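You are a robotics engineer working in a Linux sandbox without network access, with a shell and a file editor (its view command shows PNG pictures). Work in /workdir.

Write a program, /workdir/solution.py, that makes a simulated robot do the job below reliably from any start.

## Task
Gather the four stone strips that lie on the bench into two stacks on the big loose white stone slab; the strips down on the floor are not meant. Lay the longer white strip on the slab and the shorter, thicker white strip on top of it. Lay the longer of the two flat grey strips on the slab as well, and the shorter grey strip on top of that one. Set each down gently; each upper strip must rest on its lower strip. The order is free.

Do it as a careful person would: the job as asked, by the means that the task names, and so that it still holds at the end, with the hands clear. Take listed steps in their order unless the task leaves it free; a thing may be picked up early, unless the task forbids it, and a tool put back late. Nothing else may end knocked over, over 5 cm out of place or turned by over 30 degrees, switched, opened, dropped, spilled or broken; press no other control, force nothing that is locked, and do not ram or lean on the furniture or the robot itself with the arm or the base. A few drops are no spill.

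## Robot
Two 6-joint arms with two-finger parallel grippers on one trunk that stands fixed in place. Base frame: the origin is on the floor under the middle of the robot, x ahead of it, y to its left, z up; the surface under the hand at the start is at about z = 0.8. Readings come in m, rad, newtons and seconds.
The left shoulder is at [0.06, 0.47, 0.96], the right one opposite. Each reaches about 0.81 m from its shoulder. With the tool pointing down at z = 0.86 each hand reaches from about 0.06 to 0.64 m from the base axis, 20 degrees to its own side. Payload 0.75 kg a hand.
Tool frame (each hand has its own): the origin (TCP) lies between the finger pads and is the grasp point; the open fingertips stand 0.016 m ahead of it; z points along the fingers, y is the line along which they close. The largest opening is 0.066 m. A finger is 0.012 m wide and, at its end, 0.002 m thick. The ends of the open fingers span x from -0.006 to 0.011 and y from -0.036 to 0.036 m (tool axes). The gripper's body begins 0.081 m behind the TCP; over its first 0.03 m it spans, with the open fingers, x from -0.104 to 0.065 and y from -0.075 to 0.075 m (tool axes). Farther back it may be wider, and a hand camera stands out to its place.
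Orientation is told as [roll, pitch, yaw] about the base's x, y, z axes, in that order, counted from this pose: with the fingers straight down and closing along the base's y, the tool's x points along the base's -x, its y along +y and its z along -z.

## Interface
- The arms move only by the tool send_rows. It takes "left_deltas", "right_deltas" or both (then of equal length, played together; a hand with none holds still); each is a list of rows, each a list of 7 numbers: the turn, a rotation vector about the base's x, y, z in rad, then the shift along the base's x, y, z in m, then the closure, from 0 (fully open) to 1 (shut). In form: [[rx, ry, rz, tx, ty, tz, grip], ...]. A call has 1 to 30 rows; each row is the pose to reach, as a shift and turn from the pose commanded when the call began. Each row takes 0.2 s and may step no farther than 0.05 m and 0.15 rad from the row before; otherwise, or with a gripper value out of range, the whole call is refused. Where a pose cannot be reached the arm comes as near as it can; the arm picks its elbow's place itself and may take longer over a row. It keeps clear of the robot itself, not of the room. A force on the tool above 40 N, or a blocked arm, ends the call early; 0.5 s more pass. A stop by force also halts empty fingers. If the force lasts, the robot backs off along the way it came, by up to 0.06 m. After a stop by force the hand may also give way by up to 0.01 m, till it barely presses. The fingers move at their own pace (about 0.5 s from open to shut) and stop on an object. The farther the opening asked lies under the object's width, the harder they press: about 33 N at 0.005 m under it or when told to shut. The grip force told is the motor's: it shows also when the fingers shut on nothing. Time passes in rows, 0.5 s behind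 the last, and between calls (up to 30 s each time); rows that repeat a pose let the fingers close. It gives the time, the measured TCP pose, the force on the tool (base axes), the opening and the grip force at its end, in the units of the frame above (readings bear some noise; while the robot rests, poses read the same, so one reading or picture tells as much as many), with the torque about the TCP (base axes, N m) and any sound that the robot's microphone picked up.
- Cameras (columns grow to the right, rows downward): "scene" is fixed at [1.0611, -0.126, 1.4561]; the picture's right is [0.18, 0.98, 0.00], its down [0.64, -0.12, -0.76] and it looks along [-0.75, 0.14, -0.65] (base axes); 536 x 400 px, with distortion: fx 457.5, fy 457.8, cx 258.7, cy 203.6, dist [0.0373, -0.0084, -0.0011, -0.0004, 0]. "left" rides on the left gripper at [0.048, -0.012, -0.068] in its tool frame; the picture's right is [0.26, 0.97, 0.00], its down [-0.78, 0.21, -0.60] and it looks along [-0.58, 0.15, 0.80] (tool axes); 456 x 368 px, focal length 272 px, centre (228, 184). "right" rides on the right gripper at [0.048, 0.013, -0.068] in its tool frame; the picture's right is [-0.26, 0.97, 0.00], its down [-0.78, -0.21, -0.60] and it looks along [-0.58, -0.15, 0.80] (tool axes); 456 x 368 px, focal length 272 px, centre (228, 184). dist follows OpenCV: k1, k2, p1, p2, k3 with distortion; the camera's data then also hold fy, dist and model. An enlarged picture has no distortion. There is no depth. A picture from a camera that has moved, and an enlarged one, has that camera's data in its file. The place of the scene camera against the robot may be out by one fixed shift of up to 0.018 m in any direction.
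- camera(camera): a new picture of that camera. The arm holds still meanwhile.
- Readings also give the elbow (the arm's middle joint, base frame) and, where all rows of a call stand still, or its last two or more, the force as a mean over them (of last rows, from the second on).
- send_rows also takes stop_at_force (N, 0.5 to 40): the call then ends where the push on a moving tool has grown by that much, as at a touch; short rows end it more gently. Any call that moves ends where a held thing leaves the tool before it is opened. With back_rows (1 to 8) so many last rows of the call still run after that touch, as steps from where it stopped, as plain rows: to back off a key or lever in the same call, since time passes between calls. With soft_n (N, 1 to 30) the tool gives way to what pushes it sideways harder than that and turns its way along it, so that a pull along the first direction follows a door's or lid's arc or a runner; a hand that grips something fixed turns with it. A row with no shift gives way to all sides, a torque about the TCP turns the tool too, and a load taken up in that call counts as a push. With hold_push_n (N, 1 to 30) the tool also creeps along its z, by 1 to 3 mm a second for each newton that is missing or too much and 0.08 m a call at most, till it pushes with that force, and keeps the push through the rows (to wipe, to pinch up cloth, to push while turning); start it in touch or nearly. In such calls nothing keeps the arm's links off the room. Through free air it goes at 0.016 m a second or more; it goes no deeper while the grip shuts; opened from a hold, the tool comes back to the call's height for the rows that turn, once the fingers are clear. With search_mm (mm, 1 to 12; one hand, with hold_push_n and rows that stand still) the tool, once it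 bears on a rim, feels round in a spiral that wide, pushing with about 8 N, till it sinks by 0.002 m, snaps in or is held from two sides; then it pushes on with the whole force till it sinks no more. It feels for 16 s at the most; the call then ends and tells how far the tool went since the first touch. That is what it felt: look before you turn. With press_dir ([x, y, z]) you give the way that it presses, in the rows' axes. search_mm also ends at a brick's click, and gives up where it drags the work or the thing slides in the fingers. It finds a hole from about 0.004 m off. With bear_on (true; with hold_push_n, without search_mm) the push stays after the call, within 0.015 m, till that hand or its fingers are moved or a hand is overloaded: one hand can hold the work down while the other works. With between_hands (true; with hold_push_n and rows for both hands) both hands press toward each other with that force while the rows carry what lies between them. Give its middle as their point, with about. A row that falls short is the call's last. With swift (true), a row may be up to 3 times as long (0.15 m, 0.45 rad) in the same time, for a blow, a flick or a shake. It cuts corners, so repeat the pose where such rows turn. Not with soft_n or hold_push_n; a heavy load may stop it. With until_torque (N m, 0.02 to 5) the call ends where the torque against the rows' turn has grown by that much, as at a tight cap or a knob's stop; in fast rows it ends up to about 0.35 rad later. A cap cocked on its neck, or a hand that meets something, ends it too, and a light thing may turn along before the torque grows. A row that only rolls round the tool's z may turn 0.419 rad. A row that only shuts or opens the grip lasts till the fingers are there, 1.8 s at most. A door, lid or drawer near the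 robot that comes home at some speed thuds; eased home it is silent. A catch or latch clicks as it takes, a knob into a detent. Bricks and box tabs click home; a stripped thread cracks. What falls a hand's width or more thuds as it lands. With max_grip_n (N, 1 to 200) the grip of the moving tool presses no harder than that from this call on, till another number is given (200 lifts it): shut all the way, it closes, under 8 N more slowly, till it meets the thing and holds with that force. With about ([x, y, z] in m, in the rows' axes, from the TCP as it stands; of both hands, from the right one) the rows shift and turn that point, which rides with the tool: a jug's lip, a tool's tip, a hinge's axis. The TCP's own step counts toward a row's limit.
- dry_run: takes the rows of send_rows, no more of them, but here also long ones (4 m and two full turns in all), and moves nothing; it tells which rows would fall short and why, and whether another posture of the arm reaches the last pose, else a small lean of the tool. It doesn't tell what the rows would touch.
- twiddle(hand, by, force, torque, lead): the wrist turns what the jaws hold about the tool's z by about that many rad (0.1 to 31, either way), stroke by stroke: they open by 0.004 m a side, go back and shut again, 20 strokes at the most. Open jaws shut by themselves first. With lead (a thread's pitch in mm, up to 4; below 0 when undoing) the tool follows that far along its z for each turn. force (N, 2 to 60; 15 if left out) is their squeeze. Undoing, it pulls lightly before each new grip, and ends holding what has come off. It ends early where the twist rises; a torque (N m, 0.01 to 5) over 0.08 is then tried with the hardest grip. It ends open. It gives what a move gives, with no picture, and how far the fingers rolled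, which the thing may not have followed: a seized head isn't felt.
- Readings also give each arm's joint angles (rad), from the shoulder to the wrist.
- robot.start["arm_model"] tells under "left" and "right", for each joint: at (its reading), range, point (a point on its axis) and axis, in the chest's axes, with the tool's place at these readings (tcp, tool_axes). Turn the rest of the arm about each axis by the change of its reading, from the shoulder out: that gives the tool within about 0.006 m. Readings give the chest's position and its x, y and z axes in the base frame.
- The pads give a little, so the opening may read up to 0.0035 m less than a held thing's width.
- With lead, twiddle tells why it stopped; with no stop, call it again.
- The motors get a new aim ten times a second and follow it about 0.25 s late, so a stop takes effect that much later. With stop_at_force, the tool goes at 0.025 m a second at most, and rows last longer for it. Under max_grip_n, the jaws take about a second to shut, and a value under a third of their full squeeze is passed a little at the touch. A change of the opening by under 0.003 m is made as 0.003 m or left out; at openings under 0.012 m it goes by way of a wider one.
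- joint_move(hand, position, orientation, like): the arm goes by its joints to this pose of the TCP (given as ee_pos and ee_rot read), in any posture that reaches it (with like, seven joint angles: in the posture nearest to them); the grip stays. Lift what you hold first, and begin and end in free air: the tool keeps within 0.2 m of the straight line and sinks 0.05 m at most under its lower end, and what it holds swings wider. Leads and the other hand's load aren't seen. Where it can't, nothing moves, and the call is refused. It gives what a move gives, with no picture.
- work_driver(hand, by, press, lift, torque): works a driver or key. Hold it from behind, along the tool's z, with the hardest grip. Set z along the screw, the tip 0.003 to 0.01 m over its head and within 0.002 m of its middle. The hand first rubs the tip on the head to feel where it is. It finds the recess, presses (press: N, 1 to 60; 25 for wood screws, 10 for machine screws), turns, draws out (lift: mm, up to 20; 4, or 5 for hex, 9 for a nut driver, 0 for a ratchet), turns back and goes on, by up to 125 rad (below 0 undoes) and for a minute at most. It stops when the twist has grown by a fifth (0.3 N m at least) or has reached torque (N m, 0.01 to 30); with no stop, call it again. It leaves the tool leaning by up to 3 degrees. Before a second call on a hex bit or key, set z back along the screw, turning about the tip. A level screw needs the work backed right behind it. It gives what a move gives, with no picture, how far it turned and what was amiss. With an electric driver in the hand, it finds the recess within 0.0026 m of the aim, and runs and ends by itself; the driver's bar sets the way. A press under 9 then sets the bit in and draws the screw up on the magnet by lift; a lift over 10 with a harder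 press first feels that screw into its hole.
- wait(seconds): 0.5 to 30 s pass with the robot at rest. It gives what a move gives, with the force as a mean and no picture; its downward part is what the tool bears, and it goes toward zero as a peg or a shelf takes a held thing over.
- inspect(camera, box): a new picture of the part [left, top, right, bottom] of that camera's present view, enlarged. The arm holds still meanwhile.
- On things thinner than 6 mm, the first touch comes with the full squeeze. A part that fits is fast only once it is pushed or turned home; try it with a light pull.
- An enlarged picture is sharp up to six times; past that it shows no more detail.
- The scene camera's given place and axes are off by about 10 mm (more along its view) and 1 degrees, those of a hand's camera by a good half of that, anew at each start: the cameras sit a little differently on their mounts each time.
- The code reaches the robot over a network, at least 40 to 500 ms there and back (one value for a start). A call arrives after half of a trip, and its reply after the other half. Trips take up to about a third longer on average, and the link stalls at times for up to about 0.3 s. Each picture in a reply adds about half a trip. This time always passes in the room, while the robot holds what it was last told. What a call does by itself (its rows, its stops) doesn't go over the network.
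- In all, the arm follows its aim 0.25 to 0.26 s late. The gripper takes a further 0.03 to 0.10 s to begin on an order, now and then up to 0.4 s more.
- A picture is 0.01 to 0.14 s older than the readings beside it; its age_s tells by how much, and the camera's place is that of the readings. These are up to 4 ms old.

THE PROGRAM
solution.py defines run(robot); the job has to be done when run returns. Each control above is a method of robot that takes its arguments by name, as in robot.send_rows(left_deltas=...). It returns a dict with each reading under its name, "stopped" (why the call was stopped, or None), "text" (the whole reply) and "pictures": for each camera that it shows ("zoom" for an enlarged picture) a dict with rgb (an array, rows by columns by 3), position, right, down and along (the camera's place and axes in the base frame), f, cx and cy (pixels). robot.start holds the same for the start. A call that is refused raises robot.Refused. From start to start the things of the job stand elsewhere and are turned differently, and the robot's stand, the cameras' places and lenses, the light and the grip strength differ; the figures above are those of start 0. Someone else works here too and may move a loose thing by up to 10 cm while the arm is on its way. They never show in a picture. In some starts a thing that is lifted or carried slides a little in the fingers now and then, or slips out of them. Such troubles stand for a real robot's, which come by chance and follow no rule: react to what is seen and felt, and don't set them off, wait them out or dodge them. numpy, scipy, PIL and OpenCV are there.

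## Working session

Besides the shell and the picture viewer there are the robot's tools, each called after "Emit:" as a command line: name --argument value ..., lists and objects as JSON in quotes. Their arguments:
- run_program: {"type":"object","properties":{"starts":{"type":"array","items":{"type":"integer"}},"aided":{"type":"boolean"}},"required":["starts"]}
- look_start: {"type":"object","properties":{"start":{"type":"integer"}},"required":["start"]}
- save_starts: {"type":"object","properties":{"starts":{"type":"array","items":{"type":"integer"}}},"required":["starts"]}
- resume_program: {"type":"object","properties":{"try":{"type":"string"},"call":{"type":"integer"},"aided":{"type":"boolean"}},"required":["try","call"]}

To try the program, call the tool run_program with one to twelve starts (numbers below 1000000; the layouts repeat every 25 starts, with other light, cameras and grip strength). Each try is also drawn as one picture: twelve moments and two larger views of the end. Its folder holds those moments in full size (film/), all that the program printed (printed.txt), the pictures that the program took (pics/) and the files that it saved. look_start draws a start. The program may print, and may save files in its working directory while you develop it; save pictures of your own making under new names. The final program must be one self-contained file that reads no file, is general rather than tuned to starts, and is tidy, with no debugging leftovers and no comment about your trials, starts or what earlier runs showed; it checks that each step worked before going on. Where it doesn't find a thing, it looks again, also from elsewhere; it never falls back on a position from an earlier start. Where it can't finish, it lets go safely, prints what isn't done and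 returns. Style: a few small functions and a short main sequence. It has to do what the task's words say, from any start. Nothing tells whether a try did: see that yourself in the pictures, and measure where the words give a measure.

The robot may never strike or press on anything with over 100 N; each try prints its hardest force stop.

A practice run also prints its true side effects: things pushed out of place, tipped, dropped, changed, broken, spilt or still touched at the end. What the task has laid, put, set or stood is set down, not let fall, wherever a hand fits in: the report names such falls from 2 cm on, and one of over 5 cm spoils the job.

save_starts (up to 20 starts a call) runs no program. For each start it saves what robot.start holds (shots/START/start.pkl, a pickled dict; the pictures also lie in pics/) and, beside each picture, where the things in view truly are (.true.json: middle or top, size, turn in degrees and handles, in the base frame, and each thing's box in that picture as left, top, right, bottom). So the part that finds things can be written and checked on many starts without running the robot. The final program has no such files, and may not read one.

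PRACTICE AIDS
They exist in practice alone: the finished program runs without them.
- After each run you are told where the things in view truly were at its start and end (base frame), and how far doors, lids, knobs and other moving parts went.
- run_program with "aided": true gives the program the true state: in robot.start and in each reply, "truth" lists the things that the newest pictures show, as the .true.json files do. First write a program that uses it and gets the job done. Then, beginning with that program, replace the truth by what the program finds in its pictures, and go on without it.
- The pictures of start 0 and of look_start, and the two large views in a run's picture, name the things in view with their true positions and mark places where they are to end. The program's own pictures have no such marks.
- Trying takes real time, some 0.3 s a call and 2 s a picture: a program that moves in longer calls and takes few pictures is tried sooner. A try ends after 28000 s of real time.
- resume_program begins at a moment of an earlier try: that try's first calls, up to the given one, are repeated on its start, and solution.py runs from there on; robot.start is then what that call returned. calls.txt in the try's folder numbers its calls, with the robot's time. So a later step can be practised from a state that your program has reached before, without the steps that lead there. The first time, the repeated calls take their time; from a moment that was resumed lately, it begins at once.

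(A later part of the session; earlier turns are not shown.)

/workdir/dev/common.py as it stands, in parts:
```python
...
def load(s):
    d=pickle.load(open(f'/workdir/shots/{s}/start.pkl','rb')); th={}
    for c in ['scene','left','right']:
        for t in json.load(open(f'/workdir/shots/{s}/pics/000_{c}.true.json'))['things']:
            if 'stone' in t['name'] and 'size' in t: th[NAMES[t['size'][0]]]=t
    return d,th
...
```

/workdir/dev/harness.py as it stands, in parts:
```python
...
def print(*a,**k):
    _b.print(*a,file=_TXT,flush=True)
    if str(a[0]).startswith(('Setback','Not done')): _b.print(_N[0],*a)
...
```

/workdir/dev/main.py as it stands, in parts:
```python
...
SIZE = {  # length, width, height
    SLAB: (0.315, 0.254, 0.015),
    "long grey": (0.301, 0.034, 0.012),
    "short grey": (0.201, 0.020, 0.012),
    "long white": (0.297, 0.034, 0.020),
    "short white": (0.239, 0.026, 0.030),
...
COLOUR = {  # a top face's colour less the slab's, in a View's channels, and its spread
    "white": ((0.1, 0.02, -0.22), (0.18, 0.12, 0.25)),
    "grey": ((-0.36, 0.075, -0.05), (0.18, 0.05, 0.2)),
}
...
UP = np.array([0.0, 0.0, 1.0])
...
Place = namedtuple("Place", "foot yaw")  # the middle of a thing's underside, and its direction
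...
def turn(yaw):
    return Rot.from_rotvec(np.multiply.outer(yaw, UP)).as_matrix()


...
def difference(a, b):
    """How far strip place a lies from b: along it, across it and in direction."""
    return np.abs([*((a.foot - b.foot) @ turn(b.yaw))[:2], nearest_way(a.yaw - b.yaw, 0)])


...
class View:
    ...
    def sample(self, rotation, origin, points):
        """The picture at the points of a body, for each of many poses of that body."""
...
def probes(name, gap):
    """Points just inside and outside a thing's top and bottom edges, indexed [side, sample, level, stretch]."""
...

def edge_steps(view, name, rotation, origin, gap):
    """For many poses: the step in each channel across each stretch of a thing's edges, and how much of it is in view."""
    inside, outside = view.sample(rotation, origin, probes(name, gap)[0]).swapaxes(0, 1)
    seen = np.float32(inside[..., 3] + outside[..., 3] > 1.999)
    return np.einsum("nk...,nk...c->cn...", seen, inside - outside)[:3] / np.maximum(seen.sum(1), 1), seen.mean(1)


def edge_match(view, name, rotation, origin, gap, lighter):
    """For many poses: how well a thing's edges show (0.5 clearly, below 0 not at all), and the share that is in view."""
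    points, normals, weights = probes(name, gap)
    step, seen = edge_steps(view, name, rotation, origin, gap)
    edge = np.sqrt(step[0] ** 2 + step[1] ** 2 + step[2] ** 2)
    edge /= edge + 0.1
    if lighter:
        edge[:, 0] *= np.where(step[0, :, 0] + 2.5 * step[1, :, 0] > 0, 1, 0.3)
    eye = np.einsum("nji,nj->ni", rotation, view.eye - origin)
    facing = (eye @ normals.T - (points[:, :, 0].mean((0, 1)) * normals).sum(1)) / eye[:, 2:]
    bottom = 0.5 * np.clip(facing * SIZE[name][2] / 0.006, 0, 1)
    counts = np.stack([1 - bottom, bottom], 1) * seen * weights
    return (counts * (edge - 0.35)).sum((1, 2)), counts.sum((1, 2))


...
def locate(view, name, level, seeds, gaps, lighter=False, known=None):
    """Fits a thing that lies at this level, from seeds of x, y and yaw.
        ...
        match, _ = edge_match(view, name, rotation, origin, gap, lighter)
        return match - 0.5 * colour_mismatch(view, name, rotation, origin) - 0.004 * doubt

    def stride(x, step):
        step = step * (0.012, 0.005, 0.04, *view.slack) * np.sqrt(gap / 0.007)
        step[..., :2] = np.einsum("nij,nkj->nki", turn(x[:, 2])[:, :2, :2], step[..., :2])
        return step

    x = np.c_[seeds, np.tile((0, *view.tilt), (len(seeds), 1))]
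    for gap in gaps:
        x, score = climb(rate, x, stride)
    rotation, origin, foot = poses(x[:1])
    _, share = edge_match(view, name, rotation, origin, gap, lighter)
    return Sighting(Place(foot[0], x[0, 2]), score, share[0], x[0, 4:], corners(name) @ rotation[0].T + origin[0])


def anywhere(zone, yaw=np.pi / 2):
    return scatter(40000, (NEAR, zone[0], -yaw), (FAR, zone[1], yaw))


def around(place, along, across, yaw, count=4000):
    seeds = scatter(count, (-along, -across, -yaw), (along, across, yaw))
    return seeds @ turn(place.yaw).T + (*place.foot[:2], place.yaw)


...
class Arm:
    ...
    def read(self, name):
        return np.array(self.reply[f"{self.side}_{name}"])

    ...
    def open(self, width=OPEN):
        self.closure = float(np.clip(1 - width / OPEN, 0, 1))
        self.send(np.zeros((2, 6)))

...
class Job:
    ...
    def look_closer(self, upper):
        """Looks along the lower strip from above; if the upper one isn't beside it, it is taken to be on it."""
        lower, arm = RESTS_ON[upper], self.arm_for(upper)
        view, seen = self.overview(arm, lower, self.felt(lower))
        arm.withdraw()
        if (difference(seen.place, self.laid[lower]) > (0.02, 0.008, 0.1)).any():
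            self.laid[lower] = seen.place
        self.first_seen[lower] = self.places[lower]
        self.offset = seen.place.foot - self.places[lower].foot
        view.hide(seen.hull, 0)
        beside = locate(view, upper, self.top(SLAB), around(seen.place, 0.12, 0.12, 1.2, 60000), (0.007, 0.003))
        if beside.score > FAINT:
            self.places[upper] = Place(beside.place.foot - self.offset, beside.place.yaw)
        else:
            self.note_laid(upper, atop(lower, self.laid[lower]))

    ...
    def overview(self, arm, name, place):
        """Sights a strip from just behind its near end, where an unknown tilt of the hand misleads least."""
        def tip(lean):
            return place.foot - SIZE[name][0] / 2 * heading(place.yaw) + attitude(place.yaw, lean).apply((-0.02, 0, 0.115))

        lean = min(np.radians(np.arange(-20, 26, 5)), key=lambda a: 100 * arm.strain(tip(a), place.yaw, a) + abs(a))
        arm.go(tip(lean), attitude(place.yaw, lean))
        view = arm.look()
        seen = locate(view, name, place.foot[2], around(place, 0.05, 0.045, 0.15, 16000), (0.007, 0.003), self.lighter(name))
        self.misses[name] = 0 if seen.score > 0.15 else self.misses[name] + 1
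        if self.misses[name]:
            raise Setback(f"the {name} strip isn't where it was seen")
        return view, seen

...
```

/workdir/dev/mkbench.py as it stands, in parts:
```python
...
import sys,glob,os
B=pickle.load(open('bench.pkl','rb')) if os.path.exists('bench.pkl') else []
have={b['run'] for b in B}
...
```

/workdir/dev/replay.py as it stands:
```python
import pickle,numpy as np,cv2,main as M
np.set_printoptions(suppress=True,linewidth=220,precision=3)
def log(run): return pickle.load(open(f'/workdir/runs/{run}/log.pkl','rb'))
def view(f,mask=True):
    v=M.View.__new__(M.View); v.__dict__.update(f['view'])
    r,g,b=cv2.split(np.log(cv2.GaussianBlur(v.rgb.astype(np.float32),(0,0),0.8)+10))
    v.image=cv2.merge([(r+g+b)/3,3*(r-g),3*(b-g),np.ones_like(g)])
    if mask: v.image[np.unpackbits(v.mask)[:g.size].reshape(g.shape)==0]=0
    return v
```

View /tmp/a.png

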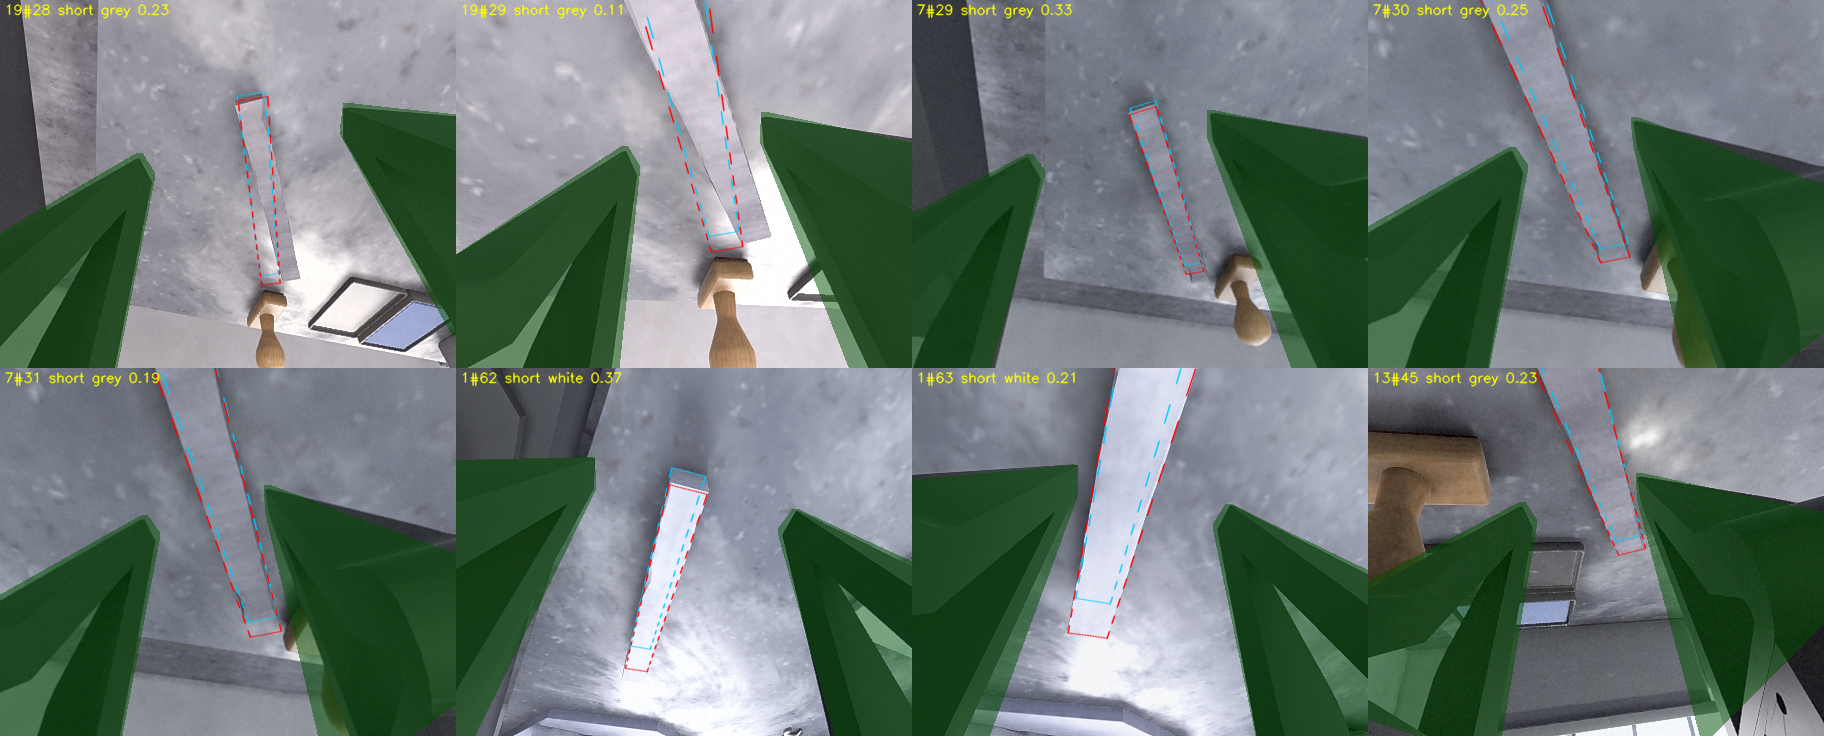

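```bash
cd /workdir/dev; cat > t6.py <<'E'
from replay import *
import sys,inspect
from main import *
B=[f for f in pickle.load(open('bench.pkl','rb')) if 'overview' in f['where'] and f['run'] not in('008_start7',) and not(f['run']=='008_start5' and f['i']>100)]
def make(mode):
    def edge_match(view,name,rotation,origin,gap,lighter):
        points,normals,weights=probes(name,gap)
        inside,outside=view.sample(rotation,origin,points).swapaxes(0,1)
        seen=np.float32(inside[...,3]+outside[...,3]>1.999)
        n=np.maximum(seen.sum(1),1)
        step=np.einsum("nk...,nk...c->cn...",seen,inside-outside)[:3]/n
        ins=np.einsum("nk...,nk...c->cn...",seen,inside)[:3]/n
        seen=seen.mean(1)
        edge=np.sqrt(step[0]**2+step[1]**2+step[2]**2); edge/=edge+.1
        pol=step[0,:,0]+2.5*step[1,:,0]>0
        if lighter:
            if 'A' in mode: edge[:,0]*=np.where(pol,1,.3)
            if 'C' in mode: edge[:,0]*=np.where(pol|(ins[0,:,0]>view.med),1,.3)
        if 'U' in mode:
            w=seen[:,0]*weights; mean=(ins[:,:,0]*w).sum(-1,keepdims=True)/np.maximum(w.sum(-1,keepdims=True),1e-6)
            dev=((ins[:,:,0]-mean)**2).sum(0)
            edge[:,0]*=1/(1+dev/.2**2)
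        eye=np.einsum("nji,nj->ni",rotation,view.eye-origin)
        facing=(eye@normals.T-(points[:,:,0].mean((0,1))*normals).sum(1))/eye[:,2:]
        bottom=.5*np.clip(facing*SIZE[name][2]/.006,0,1)
        counts=np.stack([1-bottom,bottom],1)*seen*weights
        m=(counts*(edge-.35)).sum((1,2))
        if EX[0] is not None:
            # exclude poses whose picture is near the reference's
            P=np.array([(-.4*SIZE[name][0],0,SIZE[name][2]),(.4*SIZE[name][0],0,SIZE[name][2])])
            X=np.einsum('nij,kj->nki',rotation,P)+origin[:,None]
            X=view.eye+(X-view.eye)*((EX[0].foot[2]-view.eye[2])/(X[...,2]-view.eye[2]))[...,None]
            ac=np.abs((X-EX[0].foot)@turn(EX[0].yaw))[...,1].max(1)
            m=m-(ac<.012)
        return m,counts.sum((1,2))
    return edge_match
EX=[None]
modes=sys.argv[1:]
R={m:[] for m in modes}
for f in B:
    v=view(f); v.med=np.median(v.image[...,0][v.image[...,3]>0]); name=f['parts'][0]; t=f['truth'][name]
    lo,hi,n=f['seeds']; c=(lo+hi)/2; P=Place(np.append(c[:2],f['level']),c[2]); li=f['a'][0]
    T=Place(np.append(t['centre'][:2],f['level']),np.radians(t['yaw'])); out=[]
    for m in modes:
        M.edge_match=make(m); EX[0]=None
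        r=M.locate(v,name,f['level'],around(P,.05,.045,.15,16000),(.007,.003),li)
        d=difference(r.place,T)*(1e3,1e3,57.3)
        top=r.hull[4:]; ax=(top[0]+top[3]-top[1]-top[2]); EX[0]=Place(top.mean(0),np.arctan2(ax[1],ax[0]))
        w=M.locate(v,name,f['level'],around(P,.05,.045,.15,16000),(.007,.003),li)
        out.append(f"{m}: {r.score:.2f} w{w.score:.2f} {d.round(0).astype(int)}"); R[m].append((r.score,w.score,*d))
    if 'grey' in name or min(R[m][-1][0]-R[m][-1][1] for m in modes)<.25: print(f['run'],f['i'],name,' | '.join(out))
for m in modes:
    r=np.array(R[m]); print(m,'min score',np.sort(r[:,0])[:4],'max wrong',np.sort(r[:,1])[-4:],'min margin',np.sort(r[:,0]-r[:,1])[:5],'rms',np.sqrt((r[:,2:]**2).mean(0)))
E
time python t6.py A B C CU BU
```

```text
008_start1 13 long grey A: 0.50 w0.17 [2 5 0] | B: 0.50 w0.27 [2 6 0] | C: 0.50 w0.18 [2 5 0] | CU: 0.44 w0.01 [3 4 0] | BU: 0.44 w0.05 [2 2 0]
008_start1 28 short grey A: 0.47 w0.14 [ 1 11  0] | B: 0.47 w0.33 [ 1 11  0] | C: 0.47 w0.21 [ 1 10  0] | CU: 0.43 w0.09 [ 2 10  0] | BU: 0.43 w0.21 [ 2 10  0]
008_start1 45 long white A: 0.50 w0.20 [2 7 1] | B: 0.50 w0.32 [2 6 1] | C: 0.50 w0.33 [2 6 1] | CU: 0.30 w0.08 [2 4 2] | BU: 0.30 w0.08 [2 4 2]
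008_start1 62 short white A: 0.37 w0.27 [10  4  2] | B: 0.39 w0.22 [4 6 2] | C: 0.39 w0.28 [4 6 2] | CU: 0.33 w0.13 [4 7 1] | BU: 0.33 w0.16 [4 7 1]
008_start10 13 long grey A: 0.42 w0.14 [1 9 0] | B: 0.42 w0.25 [1 8 0] | C: 0.42 w0.23 [1 9 0] | CU: 0.34 w0.11 [5 7 0] | BU: 0.34 w0.12 [5 7 0]
008_start10 29 short grey A: 0.47 w0.19 [3 9 0] | B: 0.47 w0.24 [3 9 0] | C: 0.47 w0.20 [3 9 0] | CU: 0.42 w0.08 [ 3 10  1] | BU: 0.42 w0.17 [ 3 10  1]
008_start10 46 long white A: 0.52 w0.27 [2 4 0] | B: 0.52 w0.34 [2 4 0] | C: 0.52 w0.29 [2 3 0] | CU: 0.45 w0.08 [2 6 0] | BU: 0.45 w0.08 [2 6 0]
008_start10 62 long white A: 0.51 w0.27 [2 3 0] | B: 0.51 w0.34 [2 3 0] | C: 0.51 w0.28 [2 3 0] | CU: 0.45 w0.08 [0 4 0] | BU: 0.45 w0.09 [0 4 0]
008_start10 78 short white A: 0.53 w0.23 [0 2 0] | B: 0.53 w0.26 [0 2 0] | C: 0.53 w0.22 [0 2 0] | CU: 0.43 w0.07 [3 3 0] | BU: 0.43 w0.19 [3 3 0]
008_start13 13 long grey A: 0.41 w0.13 [3 7 2] | B: 0.41 w0.22 [3 8 2] | C: 0.41 w0.22 [3 9 2] | CU: 0.32 w0.10 [ 4 11  1] | BU: 0.32 w0.11 [ 4 11  1]
008_start13 29 short grey A: 0.43 w0.14 [ 4 12  1] | B: 0.43 w0.24 [ 4 13  1] | C: 0.43 w0.21 [ 4 12  1] | CU: 0.38 w0.15 [ 4 14  1] | BU: 0.38 w0.15 [ 4 14  1]
008_start13 44 short grey A: 0.42 w0.18 [1 7 1] | B: 0.42 w0.27 [1 9 1] | C: 0.42 w0.24 [1 7 1] | CU: 0.35 w0.17 [1 7 2] | BU: 0.35 w0.14 [1 7 2]
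008_start13 78 short white A: 0.50 w0.19 [4 5 2] | B: 0.50 w0.28 [4 4 2] | C: 0.50 w0.31 [4 4 2] | CU: 0.41 w0.10 [4 3 1] | BU: 0.41 w0.17 [4 3 1]
008_start19 13 long grey A: 0.45 w0.15 [0 3 2] | B: 0.45 w0.22 [1 3 2] | C: 0.45 w0.18 [0 4 2] | CU: 0.39 w0.10 [0 4 2] | BU: 0.39 w0.12 [0 4 2]
008_start19 28 short grey A: 0.23 w0.20 [0 7 5] | B: 0.43 w0.28 [4 4 3] | C: 0.36 w0.26 [4 5 3] | CU: 0.31 w0.12 [6 0 4] | BU: 0.37 w0.19 [2 4 3]
008_start19 44 long white A: 0.51 w0.23 [3 6 4] | B: 0.51 w0.35 [3 6 4] | C: 0.51 w0.27 [3 6 4] | CU: 0.44 w0.03 [3 8 4] | BU: 0.44 w0.15 [3 8 4]
008_start19 61 short white A: 0.53 w0.21 [ 0 13  4] | B: 0.53 w0.26 [ 0 13  4] | C: 0.53 w0.23 [ 0 13  4] | CU: 0.44 w0.09 [ 0 12  5] | BU: 0.44 w0.27 [ 0 12  5]
008_start19 79 short white A: 0.53 w0.21 [ 0 14  5] | B: 0.53 w0.26 [ 0 14  5] | C: 0.53 w0.24 [ 0 14  5] | CU: 0.43 w0.09 [ 1 12  5] | BU: 0.43 w0.28 [ 1 12  5]
008_start5 13 long grey A: 0.46 w0.13 [2 4 2] | B: 0.46 w0.21 [2 6 3] | C: 0.46 w0.14 [2 6 2] | CU: 0.36 w0.08 [2 6 2] | BU: 0.36 w0.10 [2 6 2]
008_start5 29 short grey A: 0.50 w0.22 [3 3 2] | B: 0.50 w0.27 [3 3 2] | C: 0.50 w0.21 [3 3 2] | CU: 0.43 w0.05 [4 4 2] | BU: 0.43 w0.15 [4 4 2]
008_start5 46 long white A: 0.50 w0.22 [1 2 1] | B: 0.50 w0.30 [2 1 1] | C: 0.50 w0.25 [2 1 1] | CU: 0.42 w0.08 [1 4 1] | BU: 0.42 w0.09 [1 4 1]
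008_start5 62 short white A: 0.46 w0.16 [3 1 1] | B: 0.46 w0.26 [3 1 1] | C: 0.46 w0.25 [3 0 1] | CU: 0.32 w0.15 [3 1 0] | BU: 0.32 w0.18 [3 1 0]
008_start5 79 short white A: 0.43 w0.18 [7 4 2] | B: 0.43 w0.21 [7 3 2] | C: 0.43 w0.20 [7 5 2] | CU: 0.16 w0.11 [43 10  1] | BU: 0.20 w0.10 [28  8  2]
008_start5 96 short white A: 0.44 w0.19 [8 5 2] | B: 0.44 w0.23 [8 2 2] | C: 0.44 w0.22 [9 3 2] | CU: 0.11 w0.11 [84  3  0] | BU: 0.10 w0.12 [27 33  1]
009_start3 13 long grey A: 0.42 w0.12 [4 5 0] | B: 0.42 w0.20 [4 3 0] | C: 0.42 w0.19 [4 4 0] | CU: 0.35 w0.10 [7 4 1] | BU: 0.35 w0.04 [7 4 1]
009_start3 28 long grey A: 0.44 w0.12 [2 4 1] | B: 0.44 w0.24 [2 3 1] | C: 0.44 w0.24 [2 6 1] | CU: 0.37 w0.09 [6 5 0] | BU: 0.37 w0.12 [6 6 0]
009_start3 43 short grey A: 0.47 w0.17 [1 8 0] | B: 0.47 w0.25 [2 7 0] | C: 0.47 w0.16 [1 8 0] | CU: 0.43 w0.10 [1 6 0] | BU: 0.43 w0.19 [1 6 0]
009_start3 60 long white A: 0.53 w0.24 [ 1 11  1] | B: 0.53 w0.33 [ 1 11  1] | C: 0.53 w0.23 [ 1 11  1] | CU: 0.37 w0.12 [2 8 1] | BU: 0.37 w0.12 [ 1 12  2]
009_start3 70 short white A: 0.52 w0.21 [1 0 1] | B: 0.52 w0.28 [1 1 1] | C: 0.52 w0.23 [1 1 1] | CU: 0.49 w0.03 [1 0 1] | BU: 0.49 w0.12 [1 0 1]
009_start4 13 long grey A: 0.44 w0.15 [0 2 4] | B: 0.44 w0.32 [0 4 3] | C: 0.44 w0.17 [0 4 3] | CU: 0.39 w0.05 [4 1 3] | BU: 0.39 w0.09 [4 1 3]
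009_start4 29 short grey A: 0.43 w0.10 [0 8 3] | B: 0.43 w0.23 [0 7 3] | C: 0.43 w0.21 [0 8 3] | CU: 0.41 w0.11 [1 8 3] | BU: 0.41 w0.12 [1 8 3]
009_start4 46 long white A: 0.50 w0.16 [3 4 1] | B: 0.50 w0.31 [3 3 1] | C: 0.50 w0.24 [3 2 1] | CU: 0.38 w0.07 [3 0 1] | BU: 0.38 w0.06 [3 0 1]
009_start4 55 long white A: 0.49 w0.25 [4 1 1] | B: 0.49 w0.29 [4 3 1] | C: 0.49 w0.22 [4 3 1] | CU: 0.36 w0.06 [4 1 1] | BU: 0.36 w0.07 [4 1 1]
009_start4 64 short white A: 0.47 w0.20 [4 0 0] | B: 0.47 w0.25 [4 2 0] | C: 0.47 w0.23 [4 2 0] | CU: 0.43 w0.13 [3 1 0] | BU: 0.43 w0.11 [3 1 0]
009_start5 13 long grey A: 0.45 w0.13 [1 6 2] | B: 0.45 w0.23 [2 5 2] | C: 0.45 w0.19 [2 5 2] | CU: 0.36 w0.08 [2 6 2] | BU: 0.36 w0.10 [2 6 2]
009_start5 29 short grey A: 0.50 w0.21 [3 5 2] | B: 0.50 w0.27 [3 5 2] | C: 0.50 w0.21 [3 5 2] | CU: 0.44 w0.06 [4 3 3] | BU: 0.44 w0.14 [4 3 3]
009_start5 46 long white A: 0.50 w0.20 [2 2 1] | B: 0.50 w0.30 [2 2 1] | C: 0.50 w0.25 [2 3 1] | CU: 0.42 w0.09 [2 4 0] | BU: 0.42 w0.10 [2 4 0]
009_start5 55 short white A: 0.46 w0.17 [4 0 1] | B: 0.46 w0.26 [3 0 1] | C: 0.46 w0.26 [3 0 1] | CU: 0.27 w0.14 [2 1 0] | BU: 0.27 w0.17 [2 1 0]
009_start6 13 long grey A: 0.50 w0.24 [2 8 2] | B: 0.50 w0.28 [2 8 2] | C: 0.50 w0.25 [2 8 2] | CU: 0.48 w0.06 [2 8 2] | BU: 0.48 w0.07 [2 9 2]
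009_start6 29 short grey A: 0.49 w0.18 [3 7 2] | B: 0.49 w0.31 [3 6 2] | C: 0.49 w0.16 [3 7 2] | CU: 0.48 w0.08 [3 8 2] | BU: 0.48 w0.23 [3 8 2]
009_start6 45 long white A: 0.51 w0.18 [0 3 2] | B: 0.51 w0.37 [0 2 2] | C: 0.51 w0.33 [0 3 2] | CU: 0.49 w0.05 [0 3 2] | BU: 0.49 w0.25 [0 3 2]
009_start6 54 short white A: 0.52 w0.19 [2 0 2] | B: 0.52 w0.28 [2 0 2] | C: 0.52 w0.19 [2 0 2] | CU: 0.47 w0.04 [2 0 2] | BU: 0.47 w0.18 [2 0 2]
009_start7 13 long grey A: 0.47 w0.18 [4 2 3] | B: 0.47 w0.25 [4 2 3] | C: 0.47 w0.18 [4 1 3] | CU: 0.44 w0.07 [4 0 3] | BU: 0.44 w0.14 [4 2 3]
009_start7 29 short grey A: 0.33 w0.21 [13  6  2] | B: 0.38 w0.31 [7 4 3] | C: 0.37 w0.23 [7 4 4] | CU: 0.29 w0.12 [2 5 4] | BU: 0.30 w0.14 [1 6 3]
009_start7 46 long white A: 0.51 w0.20 [1 5 2] | B: 0.51 w0.31 [1 4 2] | C: 0.51 w0.22 [0 5 2] | CU: 0.41 w0.08 [1 6 2] | BU: 0.41 w0.08 [1 6 2]
009_start7 55 short white A: 0.52 w0.20 [1 2 2] | B: 0.52 w0.32 [1 2 2] | C: 0.52 w0.33 [1 2 2] | CU: 0.39 w0.12 [4 3 2] | BU: 0.39 w0.14 [4 3 2]
009_start8 13 long grey A: 0.40 w0.11 [ 4 13  3] | B: 0.40 w0.22 [ 4 10  3] | C: 0.40 w0.18 [4 9 3] | CU: 0.39 w0.07 [ 4 14  3] | BU: 0.39 w0.08 [ 4 14  3]
009_start8 29 short grey A: 0.20 w0.21 [27 24  2] | B: 0.40 w0.29 [3 5 2] | C: 0.40 w0.25 [3 5 3] | CU: 0.36 w0.12 [3 6 3] | BU: 0.36 w0.12 [3 6 3]
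009_start8 44 short grey A: 0.27 w0.15 [10  5  4] | B: 0.38 w0.31 [13  4  3] | C: 0.36 w0.26 [12  5  4] | CU: 0.32 w0.17 [4 5 4] | BU: 0.32 w0.17 [4 5 4]
009_start8 61 long white A: 0.51 w0.20 [3 9 2] | B: 0.51 w0.24 [3 7 2] | C: 0.51 w0.28 [3 7 2] | CU: 0.39 w0.06 [3 9 2] | BU: 0.39 w0.14 [3 9 2]
A min score [0.204 0.235 0.274 0.332] max wrong [0.249 0.267 0.268 0.273] min margin [-0.01   0.037  0.101  0.121  0.128] rms [5.307 7.145 2.14 ]
B min score [0.377 0.381 0.394 0.4  ] max wrong [0.339 0.342 0.348 0.374] min margin [0.069 0.072 0.11  0.124 0.14 ] rms [3.556 6.163 2.028]
C min score [0.362 0.363 0.371 0.394] max wrong [0.311 0.326 0.327 0.331] min margin [0.102 0.106 0.109 0.144 0.152] rms [3.519 6.226 2.089]
CU min score [0.107 0.162 0.267 0.293] max wrong [0.15  0.152 0.168 0.171] min margin [-0.003  0.055  0.127  0.149  0.17 ] rms [13.446  6.575  2.106]
BU min score [0.097 0.203 0.266 0.296] max wrong [0.234 0.252 0.269 0.278] min margin [-0.023  0.096  0.107  0.141  0.15 ] rms [6.178 8.116 2.069]
real	1m49.261s
user	3m26.007s
sys	0m10.259s
```

```bash
cd /workdir/dev; python - <<'E'
s=open('t6.py').read()
s=s.replace("EX=[None]\n",'''EX=[None]
def makec(mode):
    k=float(mode.split('V')[1]) if 'V' in mode else None
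    def colour_mismatch(view,name,rotation,origin):
        if k is None: return 0.
        points=np.linspace(-0.45,0.45,24).reshape(6,4,1)*(SIZE[name][0],0,0)+SIZE[name][2]*UP
        top=view.sample(rotation,origin,points).mean(2); seen=top[...,3]>.999
        mean=(top[...,:3]*seen[...,None]).sum(1,keepdims=True)/np.maximum(seen.sum(1),1)[:,None,None]
        off=np.linalg.norm((top[...,:3]-mean)/COLOUR[name.split()[1]][1],axis=2)*k
        return (np.clip(off-1,0,1)*seen).mean(1)
    return colour_mismatch
''').replace("M.edge_match=make(m);","M.edge_match=make(m); M.colour_mismatch=makec(m);").replace("if 'grey' in name or min","if min").replace("<.25","<.17")
open('t6.py','w').write(s)
E
time python t6.py C CV1 CV2 BV2
```

```text
008_start1 45 long white C: 0.50 w0.33 [2 6 1] | CV1: 0.50 w0.31 [2 5 1] | CV2: 0.46 w0.27 [7 5 1] | BV2: 0.47 w0.30 [3 6 1]
008_start1 62 short white C: 0.39 w0.28 [4 6 2] | CV1: 0.39 w0.20 [4 6 2] | CV2: 0.38 w0.29 [5 5 2] | BV2: 0.38 w0.30 [5 5 2]
008_start10 13 long grey C: 0.42 w0.23 [1 9 0] | CV1: 0.42 w0.20 [1 9 0] | CV2: 0.39 w0.20 [ 1 12  0] | BV2: 0.40 w0.23 [ 6 11  0]
008_start13 13 long grey C: 0.41 w0.22 [3 9 2] | CV1: 0.41 w0.22 [3 8 2] | CV2: 0.36 w0.19 [ 1 12  2] | BV2: 0.37 w0.21 [2 7 2]
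008_start19 28 short grey C: 0.36 w0.26 [4 5 3] | CV1: 0.36 w0.26 [4 3 3] | CV2: 0.36 w0.10 [5 5 3] | BV2: 0.42 w0.18 [5 4 3]
008_start5 62 short white C: 0.46 w0.25 [3 0 1] | CV1: 0.46 w0.22 [3 0 1] | CV2: 0.40 w0.19 [3 1 2] | BV2: 0.40 w0.23 [3 1 2]
008_start5 79 short white C: 0.43 w0.20 [7 5 2] | CV1: 0.42 w0.19 [7 3 2] | CV2: 0.27 w0.18 [41  6  1] | BV2: 0.27 w0.21 [40  7  1]
008_start5 96 short white C: 0.44 w0.22 [9 3 2] | CV1: 0.42 w0.19 [9 4 2] | CV2: 0.23 w0.14 [65  2  1] | BV2: 0.23 w0.21 [67  1  1]
009_start5 55 short white C: 0.46 w0.26 [3 0 1] | CV1: 0.46 w0.23 [4 1 1] | CV2: 0.38 w0.21 [4 2 2] | BV2: 0.38 w0.23 [3 1 2]
009_start6 29 short grey C: 0.49 w0.16 [3 7 2] | CV1: 0.49 w0.08 [3 7 2] | CV2: 0.49 w0.11 [3 7 2] | BV2: 0.49 w0.32 [3 4 2]
009_start6 45 long white C: 0.51 w0.33 [0 3 2] | CV1: 0.51 w0.20 [0 3 2] | CV2: 0.51 w0.20 [0 3 2] | BV2: 0.51 w0.37 [0 1 2]
009_start7 29 short grey C: 0.37 w0.23 [7 4 4] | CV1: 0.37 w0.23 [7 4 4] | CV2: 0.37 w0.15 [4 2 3] | BV2: 0.37 w0.16 [3 5 3]
009_start8 29 short grey C: 0.40 w0.25 [3 5 3] | CV1: 0.40 w0.25 [3 5 3] | CV2: 0.40 w0.20 [3 5 3] | BV2: 0.40 w0.25 [3 4 2]
009_start8 44 short grey C: 0.36 w0.26 [12  5  4] | CV1: 0.36 w0.26 [12  7  4] | CV2: 0.34 w0.23 [5 7 3] | BV2: 0.34 w0.26 [12  4  2]
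C min score [0.362 0.363 0.371 0.394] max wrong [0.311 0.326 0.327 0.331] min margin [0.102 0.106 0.109 0.144 0.152] rms [3.519 6.226 2.089]
CV1 min score [0.362 0.362 0.371 0.394] max wrong [0.272 0.272 0.298 0.31 ] min margin [0.101 0.106 0.146 0.152 0.183] rms [3.524 6.229 2.085]
CV2 min score [0.234 0.275 0.334 0.339] max wrong [0.262 0.267 0.269 0.288] min margin [0.091 0.093 0.094 0.114 0.172] rms [11.009  6.514  2.089]
BV2 min score [0.231 0.274 0.336 0.342] max wrong [0.302 0.306 0.324 0.37 ] min margin [0.018 0.06  0.078 0.082 0.144] rms [11.411  6.337  2.084]
real	1m41.423s
user	3m12.419s
sys	0m8.246s
```

```bash
cd /workdir/dev; cp main.py main_v5.py; python - <<'E'
s=open('main.py').read()
a=s.index('def edge_steps'); b=s.index('def colour_mismatch')
s=s[:a]+'''def edge_colours(view, name, rotation, origin, gap):
    """For many poses: the colours inside and outside each stretch of a thing's edges, and the share of it in view."""
    sides = view.sample(rotation, origin, probes(name, gap)[0])
    seen = np.float32(sides[..., 3].sum(1) > 1.999)
    inside, outside = np.einsum("nk...,nsk...c->scn...", seen, sides)[:, :3] / np.maximum(seen.sum(1), 1)
    return inside, inside - outside, seen.mean(1)


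def edge_match(view, name, rotation, origin, gap, shade):
    """For many poses: how well a thing's edges show (0.5 clearly, below 0 not at all), and the share in view.

    A top that is darker than what lies beside it, and darker than shade, is taken for a shadow."""
    points, normals, weights = probes(name, gap)
    inside, step, seen = edge_colours(view, name, rotation, origin, gap)
    edge = np.sqrt(step[0] ** 2 + step[1] ** 2 + step[2] ** 2)
    edge /= edge + 0.1
    edge[:, 0] *= np.where((step[0, :, 0] + 2.5 * step[1, :, 0] < 0) & (inside[0, :, 0] < shade), 0.3, 1)
    eye = np.einsum("nji,nj->ni", rotation, view.eye - origin)
    facing = (eye @ normals.T - (points[:, :, 0].mean((0, 1)) * normals).sum(1)) / eye[:, 2:]
    bottom = 0.5 * np.clip(facing * SIZE[name][2] / 0.006, 0, 1)
    counts = np.stack([1 - bottom, bottom], 1) * seen * weights
    return (counts * (edge - 0.35)).sum((1, 2)), counts.sum((1, 2))


def edges_changed(earlier, later, name, place):
    """Whether two views from one spot differ along the edges that a thing had, as far as these are in both."""
    pose = turn(place.yaw)[None], place.foot[None]
    (_, a, seen_a), (_, b, seen_b) = (edge_colours(view, name, *pose, 0.004) for view in (earlier, later))
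    sizes = np.linalg.norm([a - b, a, b], axis=1)
    weights = (seen_a + seen_b == 2) * probes(name, 0.004)[2]
    return weights[sizes[0] > 0.5 * (sizes[1] + sizes[2] + 0.15)].sum() > 0.12 * weights.sum() + 0.02


'''+s[b:]
s=s.replace("edge_match(view, name, rotation, origin, gap, lighter)","edge_match(view, name, rotation, origin, gap, shade)")
s=s.replace("    x = np.c_[seeds, np.tile((0, *view.tilt), (len(seeds), 1))]\n","    shade = np.median(view.image[view.image[..., 3] > 0, 0]) if lighter else 0.0\n    x = np.c_[seeds, np.tile((0, *view.tilt), (len(seeds), 1))]\n")
s=s.replace('''        return inside''','''        return inside''')
s=s.replace('"""For many poses: the colours inside and outside each stretch of a thing\'s edges, and the share of it in view."""','"""For many poses and each stretch of a thing\'s edges: the colour inside, the step across and the share in view."""')
open('main.py','w').write(s)
E
cat > t7.py <<'E'
# refit all logged fits of a kind with the present code
from replay import *
from main import *
import sys,glob,time
for d in sorted(sum((glob.glob(f'../runs/{p}*') for p in sys.argv[2:]),[])):
    L,F=log(d[8:])
    for i,f in enumerate(F):
        name=f['parts'][0]; t=f['truth'].get(name); v=view(f)
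        lo,hi,n=f['seeds']; c=(lo+hi)/2; P=Place(np.append(c[:2],f['level']),c[2])
        if sys.argv[1]=='slab' and name=='slab': seeds=anywhere(v.zone,np.pi); a=[True]
        elif sys.argv[1]=='hover' and 'hover' in f['where']: seeds=around(P,0,.018,.15); a=[f['a'][0],Place(*f['a'][1])]
        else: continue
        t0=time.process_time(); r=locate(v,name,f['level'],seeds,f['gaps'],*a); t0=time.process_time()-t0
        T=Place(np.append(t['centre'][:2],f['level']),np.radians(t['yaw']))
        ch=difference(r.place,Place(*f['place']))*(1e3,1e3,57.3)
        if (ch>(6,2,1.5)).any() or abs(r.score-f['score'])>.04 or (name=='slab' and abs((r.place.yaw-f['place'][1]+np.pi)%(2*np.pi)-np.pi)>.1):
            print(d[8:],i,name,f"{f['score']:.2f}->{r.score:.2f}/{r.share:.2f}",'change',ch.round(0),'err',(difference(Place(*f['place']),T)*(1e3,1e3,57.3)).round(0),'->',(difference(r.place,T)*(1e3,1e3,57.3)).round(0),f'{t0:.1f}s')
E
python t7.py hover 008 009; python t7.py slab 008_start1 009
```

```text
008_start1 63 short white 0.21->0.25/0.61 change [1. 0. 0.] err [9. 0. 2.] -> [8. 0. 2.] 0.3s
008_start1 64 short white 0.22->0.28/0.63 change [0. 0. 0.] err [12.  0.  2.] -> [12.  0.  2.] 0.3s
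008_start13 30 short grey 0.01->0.01/0.60 change [ 9. 20.  2.] err [ 12. 105.   1.] -> [22. 85.  2.] 0.2s
008_start19 29 short grey 0.11->0.27/0.64 change [ 1.  2. 11.] err [1. 1. 7.] -> [0. 1. 4.] 0.3s
008_start5 114 short white 0.17->0.17/0.65 change [6. 1. 1.] err [10.  3.  0.] -> [4. 4. 1.] 0.2s
008_start5 131 short white 0.08->0.13/0.68 change [4. 2. 4.] err [17.  3.  4.] -> [22.  5.  1.] 0.2s
008_start5 166 short white 0.11->0.13/0.67 change [9. 2. 3.] err [23.  3.  2.] -> [14.  6.  1.] 0.2s
008_start5 184 short white 0.17->0.17/0.66 change [3. 6. 2.] err [4. 5. 1.] -> [ 7. 11.  3.] 0.2s
008_start5 221 short white 0.04->0.12/0.66 change [ 9. 10.  8.] err [ 3. 14.  9.] -> [4. 3. 0.] 0.2s
008_start7 30 short grey 0.20->0.26/0.67 change [1. 2. 4.] err [13.  1.  8.] -> [12.  3.  4.] 0.2s
008_start7 31 short grey 0.22->0.26/0.67 change [0. 2. 3.] err [12.  1.  8.] -> [12.  3.  4.] 0.2s
008_start7 80 short white 0.21->0.29/0.64 change [ 3. 39.  1.] err [26.  5.  1.] -> [23. 44.  1.] 0.2s
009_start7 31 short grey 0.19->0.25/0.65 change [2. 1. 1.] err [17.  1.  5.] -> [15.  2.  4.] 0.2s
009_start8 30 short grey 0.10->0.17/0.67 change [2. 1. 1.] err [24. 23.  3.] -> [26. 22.  2.] 0.2s
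009_start8 45 short grey 0.20->0.22/0.69 change [5. 0. 3.] err [4. 0. 2.] -> [1. 0. 5.] 0.2s
009_start8 46 short grey 0.17->0.24/0.67 change [4. 1. 1.] err [1. 0. 4.] -> [5. 1. 5.] 0.2s
```

```bash
cd /workdir/dev; sed -i 's/self.misses\[name\] = 0 if seen.score > 0.15 else/self.misses[name] = 0 if seen.score > FAINT else/' main.py; cat main.py harness.py > ../solution.py; python -c "import ast;ast.parse(open('../solution.py').read())"; df -h /workdir | tail -1
```

```text
/dev/vda        252G  3.1G   79G   4% /
```

Emit:
run_program --starts '[9,11,12,14,15,17,18]' --aided true

```text
start 9: the program ran to its end; ended at 354 s after 230 calls; force stops 0; side effects: none; picture: runs/010_start9/film.png
truly, at the start (base frame, m): stone strip middle [0.492, 0.289, 0.81], turned -177.0 degrees; white stone slab middle [0.388, 0.038, 0.807], turned 88.0 degrees; stone strip middle [0.413, 0.45, 0.815], turned 86.0 degrees; broken stone strip middle [0.53, -0.178, 0.806], turned -2.0 degrees; broken stone strip middle [0.339, -0.259, 0.806], turned -14.0 degrees; spanner middle [0.665, 0.15, 0.804], turned 94.0 degrees; batch card middle [0.72, -0.15, 0.801], turned 90.0 degrees; rubber stamp middle [0.45, -0.49, 0.839], turned 90.0 degrees
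truly, at the end (base frame, m): stone strip middle [0.369, 0.115, 0.825], turned 135.0 degrees; white stone slab middle [0.388, 0.037, 0.807], turned 88.0 degrees; stone strip middle [0.369, 0.113, 0.85], turned 135.0 degrees; broken stone strip middle [0.391, -0.026, 0.821], turned -39.0 degrees; broken stone strip middle [0.39, -0.024, 0.833], turned -38.0 degrees; rubber stamp middle [0.45, -0.49, 0.839], turned 90.0 degrees
truly, parts that move: bench scale tare button slides from 0 (shut) to 2 (open) mm: -0 at the start, -0 to -0 on the way, -0 at the end; spray bottle trigger turns from 0 (shut) to 20 (open) degrees: -0 at the start, -0 to -0 on the way, -0 at the end

start 11: the program ran to its end; ended at 375 s after 245 calls; force stops 0; side effects: none; picture: runs/010_start11/film.png
truly, at the start (base frame, m): stone strip middle [0.4, 0.25, 0.81], turned 180.0 degrees; white stone slab middle [0.404, -0.061, 0.807], turned 179.0 degrees; stone strip middle [0.303, 0.428, 0.815], turned -73.0 degrees; broken stone strip middle [0.363, -0.263, 0.806], turned 5.0 degrees; broken stone strip middle [0.331, -0.418, 0.806], turned -107.0 degrees; batch card middle [0.67, -0.15, 0.801], turned 90.0 degrees; rubber stamp middle [0.4, -0.49, 0.839], turned 90.0 degrees; ink pad middle [0.54, -0.46, 0.808], turned 90.0 degrees; spanner middle [0.615, 0.15, 0.804], turned 94.0 degrees; marble offcut middle [0.701, -0.023, 0.805], turned 64.0 degrees; bench scale tare button middle [0.684, 0.095, 0.819], slid to -0.0 (shut 0.0, open 0.002); tile crate middle [0.75, -0.37, 0.86], turned 90.0 degrees; lid middle [0.81, -0.13, 0.888], turned 90.0 degrees
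truly, at the end (base frame, m): stone strip middle [0.391, 0.007, 0.825], turned -172.0 degrees; white stone slab middle [0.404, -0.061, 0.807], turned 179.0 degrees; stone strip middle [0.397, 0.008, 0.85], turned 8.0 degrees; broken stone strip middle [0.374, -0.132, 0.821], turned 7.0 degrees; broken stone strip middle [0.375, -0.131, 0.833], turned -173.0 degrees; rubber stamp middle [0.4, -0.49, 0.839], turned 90.0 degrees; ink pad middle [0.54, -0.46, 0.808], turned 90.0 degrees
truly, parts that move: bench scale tare button slides from 0 (shut) to 2 (open) mm: -0 at the start, -0 to -0 on the way, -0 at the end; spray bottle trigger turns from 0 (shut) to 20 (open) degrees: -0 at the start, -0 to -0 on the way, -0 at the end
17 Setback: the long grey strip has been moved.
77 Setback: the short grey strip slipped out of the fingers.

start 12: the program ran to its end; ended at 430 s after 243 calls; force stops 0; side effects: none; picture: runs/010_start12/film.png
truly, at the start (base frame, m): stone strip middle [0.393, 0.185, 0.81], turned 1.0 degrees; white stone slab middle [0.391, -0.02, 0.807], turned -7.0 degrees; stone strip middle [0.517, 0.335, 0.815], turned 174.0 degrees; broken stone strip middle [0.377, -0.227, 0.806], turned -168.0 degrees; broken stone strip middle [0.358, -0.343, 0.806], turned -17.0 degrees; rubber stamp middle [0.45, -0.49, 0.839], turned 90.0 degrees; spanner middle [0.665, 0.15, 0.804], turned 94.0 degrees; batch card middle [0.72, -0.15, 0.801], turned 90.0 degrees; ink pad middle [0.59, -0.46, 0.808], turned 90.0 degrees; bench scale tare button middle [0.734, 0.095, 0.819], slid to -0.0 (shut 0.0, open 0.002); marble offcut middle [0.751, -0.023, 0.805], turned 64.0 degrees
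truly, at the end (base frame, m): stone strip middle [0.394, 0.027, 0.825], turned 15.0 degrees; white stone slab middle [0.391, -0.02, 0.807], turned -7.0 degrees; stone strip middle [0.388, 0.028, 0.85], turned -165.0 degrees; broken stone strip middle [0.371, -0.081, 0.821], turned -167.0 degrees; broken stone strip middle [0.378, -0.077, 0.833], turned 13.0 degrees; rubber stamp middle [0.45, -0.49, 0.839], turned 90.0 degrees
truly, parts that move: bench scale tare button slides from 0 (shut) to 2 (open) mm: -0 at the start, -0 to -0 on the way, -0 at the end
26 Setback: the long grey strip slipped out of the fingers.

start 14: the program ran to its end; ended at 363 s after 211 calls; force stops 0; side effects: none; picture: runs/010_start14/film.png
truly, at the start (base frame, m): stone strip middle [0.447, 0.231, 0.81], turned 173.0 degrees; white stone slab middle [0.394, -0.061, 0.807], turned 1.0 degrees; stone strip middle [0.368, 0.324, 0.815], turned 165.0 degrees; broken stone strip middle [0.393, -0.272, 0.806], turned 4.0 degrees; broken stone strip middle [0.382, -0.426, 0.806], turned -146.0 degrees; spanner middle [0.665, 0.1, 0.804], turned 94.0 degrees; rubber stamp middle [0.45, -0.54, 0.839], turned 90.0 degrees; batch card middle [0.72, -0.2, 0.801], turned 90.0 degrees; bench scale tare button middle [0.734, 0.045, 0.819], slid to -0.0 (shut 0.0, open 0.002); ink pad middle [0.59, -0.51, 0.808], turned 90.0 degrees; marble offcut middle [0.751, -0.073, 0.805], turned 64.0 degrees
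truly, at the end (base frame, m): stone strip middle [0.377, 0.0, 0.825], turned -166.0 degrees; white stone slab middle [0.394, -0.061, 0.807], turned 1.0 degrees; stone strip middle [0.378, -0.001, 0.85], turned -166.0 degrees; broken stone strip middle [0.381, -0.136, 0.821], turned 22.0 degrees; broken stone strip middle [0.388, -0.134, 0.833], turned -159.0 degrees; rubber stamp middle [0.45, -0.54, 0.839], turned 90.0 degrees
truly, parts that move: bench scale tare button slides from 0 (shut) to 2 (open) mm: -0 at the start, -0 to -0 on the way, -0 at the end

start 15: the program ran to its end; ended at 507 s after 348 calls; force stops 0; side effects: none; picture: runs/010_start15/film.png
truly, at the start (base frame, m): stone strip middle [0.389, 0.321, 0.81], turned -166.0 degrees; white stone slab middle [0.432, 0.117, 0.807], turned 178.0 degrees; stone strip middle [0.457, 0.414, 0.815], turned 179.0 degrees; broken stone strip middle [0.402, -0.174, 0.806], turned -5.0 degrees; broken stone strip middle [0.358, -0.297, 0.806], turned -176.0 degrees; spanner middle [0.665, 0.2, 0.804], turned 94.0 degrees
truly, at the end (base frame, m): stone strip middle [0.419, 0.157, 0.825], turned -150.0 degrees; white stone slab middle [0.432, 0.117, 0.807], turned 178.0 degrees; stone strip middle [0.413, 0.151, 0.85], turned -151.0 degrees; broken stone strip middle [0.384, 0.06, 0.821], turned 29.0 degrees; broken stone strip middle [0.374, 0.054, 0.833], turned -151.0 degrees; rubber stamp middle [0.45, -0.44, 0.839], turned 90.0 degrees
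truly, parts that move: bench scale tare button slides from 0 (shut) to 2 (open) mm: -0 at the start, -0 to -0 on the way, -0 at the end
16 Setback: the long grey strip has been moved.
220 Setback: the place for the short white strip has changed.
272 Setback: the place for the short white strip has changed.

start 17: the program ran to its end; ended at 317 s after 204 calls; force stops 0; side effects: none; picture: runs/010_start17/film.png
truly, at the start (base frame, m): stone strip middle [0.369, 0.243, 0.81], turned 176.0 degrees; white stone slab middle [0.444, 0.006, 0.807], turned -2.0 degrees; stone strip middle [0.357, 0.438, 0.815], turned -169.0 degrees; broken stone strip middle [0.45, -0.21, 0.806], turned -180.0 degrees; broken stone strip middle [0.313, -0.341, 0.806], turned 81.0 degrees; batch card middle [0.72, -0.15, 0.801], turned 90.0 degrees; rubber stamp middle [0.45, -0.49, 0.839], turned 90.0 degrees; spanner middle [0.665, 0.15, 0.804], turned 94.0 degrees
truly, at the end (base frame, m): stone strip middle [0.438, 0.059, 0.825], turned -163.0 degrees; white stone slab middle [0.445, 0.006, 0.807], turned -2.0 degrees; stone strip middle [0.437, 0.058, 0.85], turned -163.0 degrees; broken stone strip middle [0.423, -0.057, 0.821], turned -164.0 degrees; broken stone strip middle [0.417, -0.057, 0.833], turned 16.0 degrees; rubber stamp middle [0.45, -0.49, 0.839], turned 90.0 degrees
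truly, parts that move: bench scale tare button slides from 0 (shut) to 2 (open) mm: -0 at the start, -0 to -0 on the way, -0 at the end

start 18: the program ran to its end; ended at 518 s after 322 calls; force stops 0; side effects: none; picture: runs/010_start18/film.png
truly, at the start (base frame, m): stone strip middle [0.363, 0.3, 0.81], turned -16.0 degrees; white stone slab middle [0.457, 0.052, 0.807], turned 80.0 degrees; stone strip middle [0.475, 0.5, 0.815], turned -93.0 degrees; broken stone strip middle [0.494, -0.175, 0.806], turned 5.0 degrees; broken stone strip middle [0.39, -0.286, 0.806], turned 1.0 degrees
truly, at the end (base frame, m): stone strip middle [0.411, 0.122, 0.825], turned 38.0 degrees; white stone slab middle [0.457, 0.052, 0.807], turned 80.0 degrees; stone strip middle [0.421, 0.131, 0.85], turned -142.0 degrees; broken stone strip middle [0.408, 0.0, 0.821], turned 30.0 degrees; broken stone strip middle [0.408, -0.001, 0.833], turned 29.0 degrees; rubber stamp middle [0.45, -0.44, 0.839], turned 90.0 degrees
truly, parts that move: bench scale tare button slides from 0 (shut) to 2 (open) mm: -0 at the start, -0 to -0 on the way, -0 at the end
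18 Setback: the long grey strip has been moved.
46 Setback: the long grey strip slipped out of the fingers.
73 Setback: the long grey strip slipped out of the fingers.
145 Setback: the short grey strip slipped out of the fingers.
```

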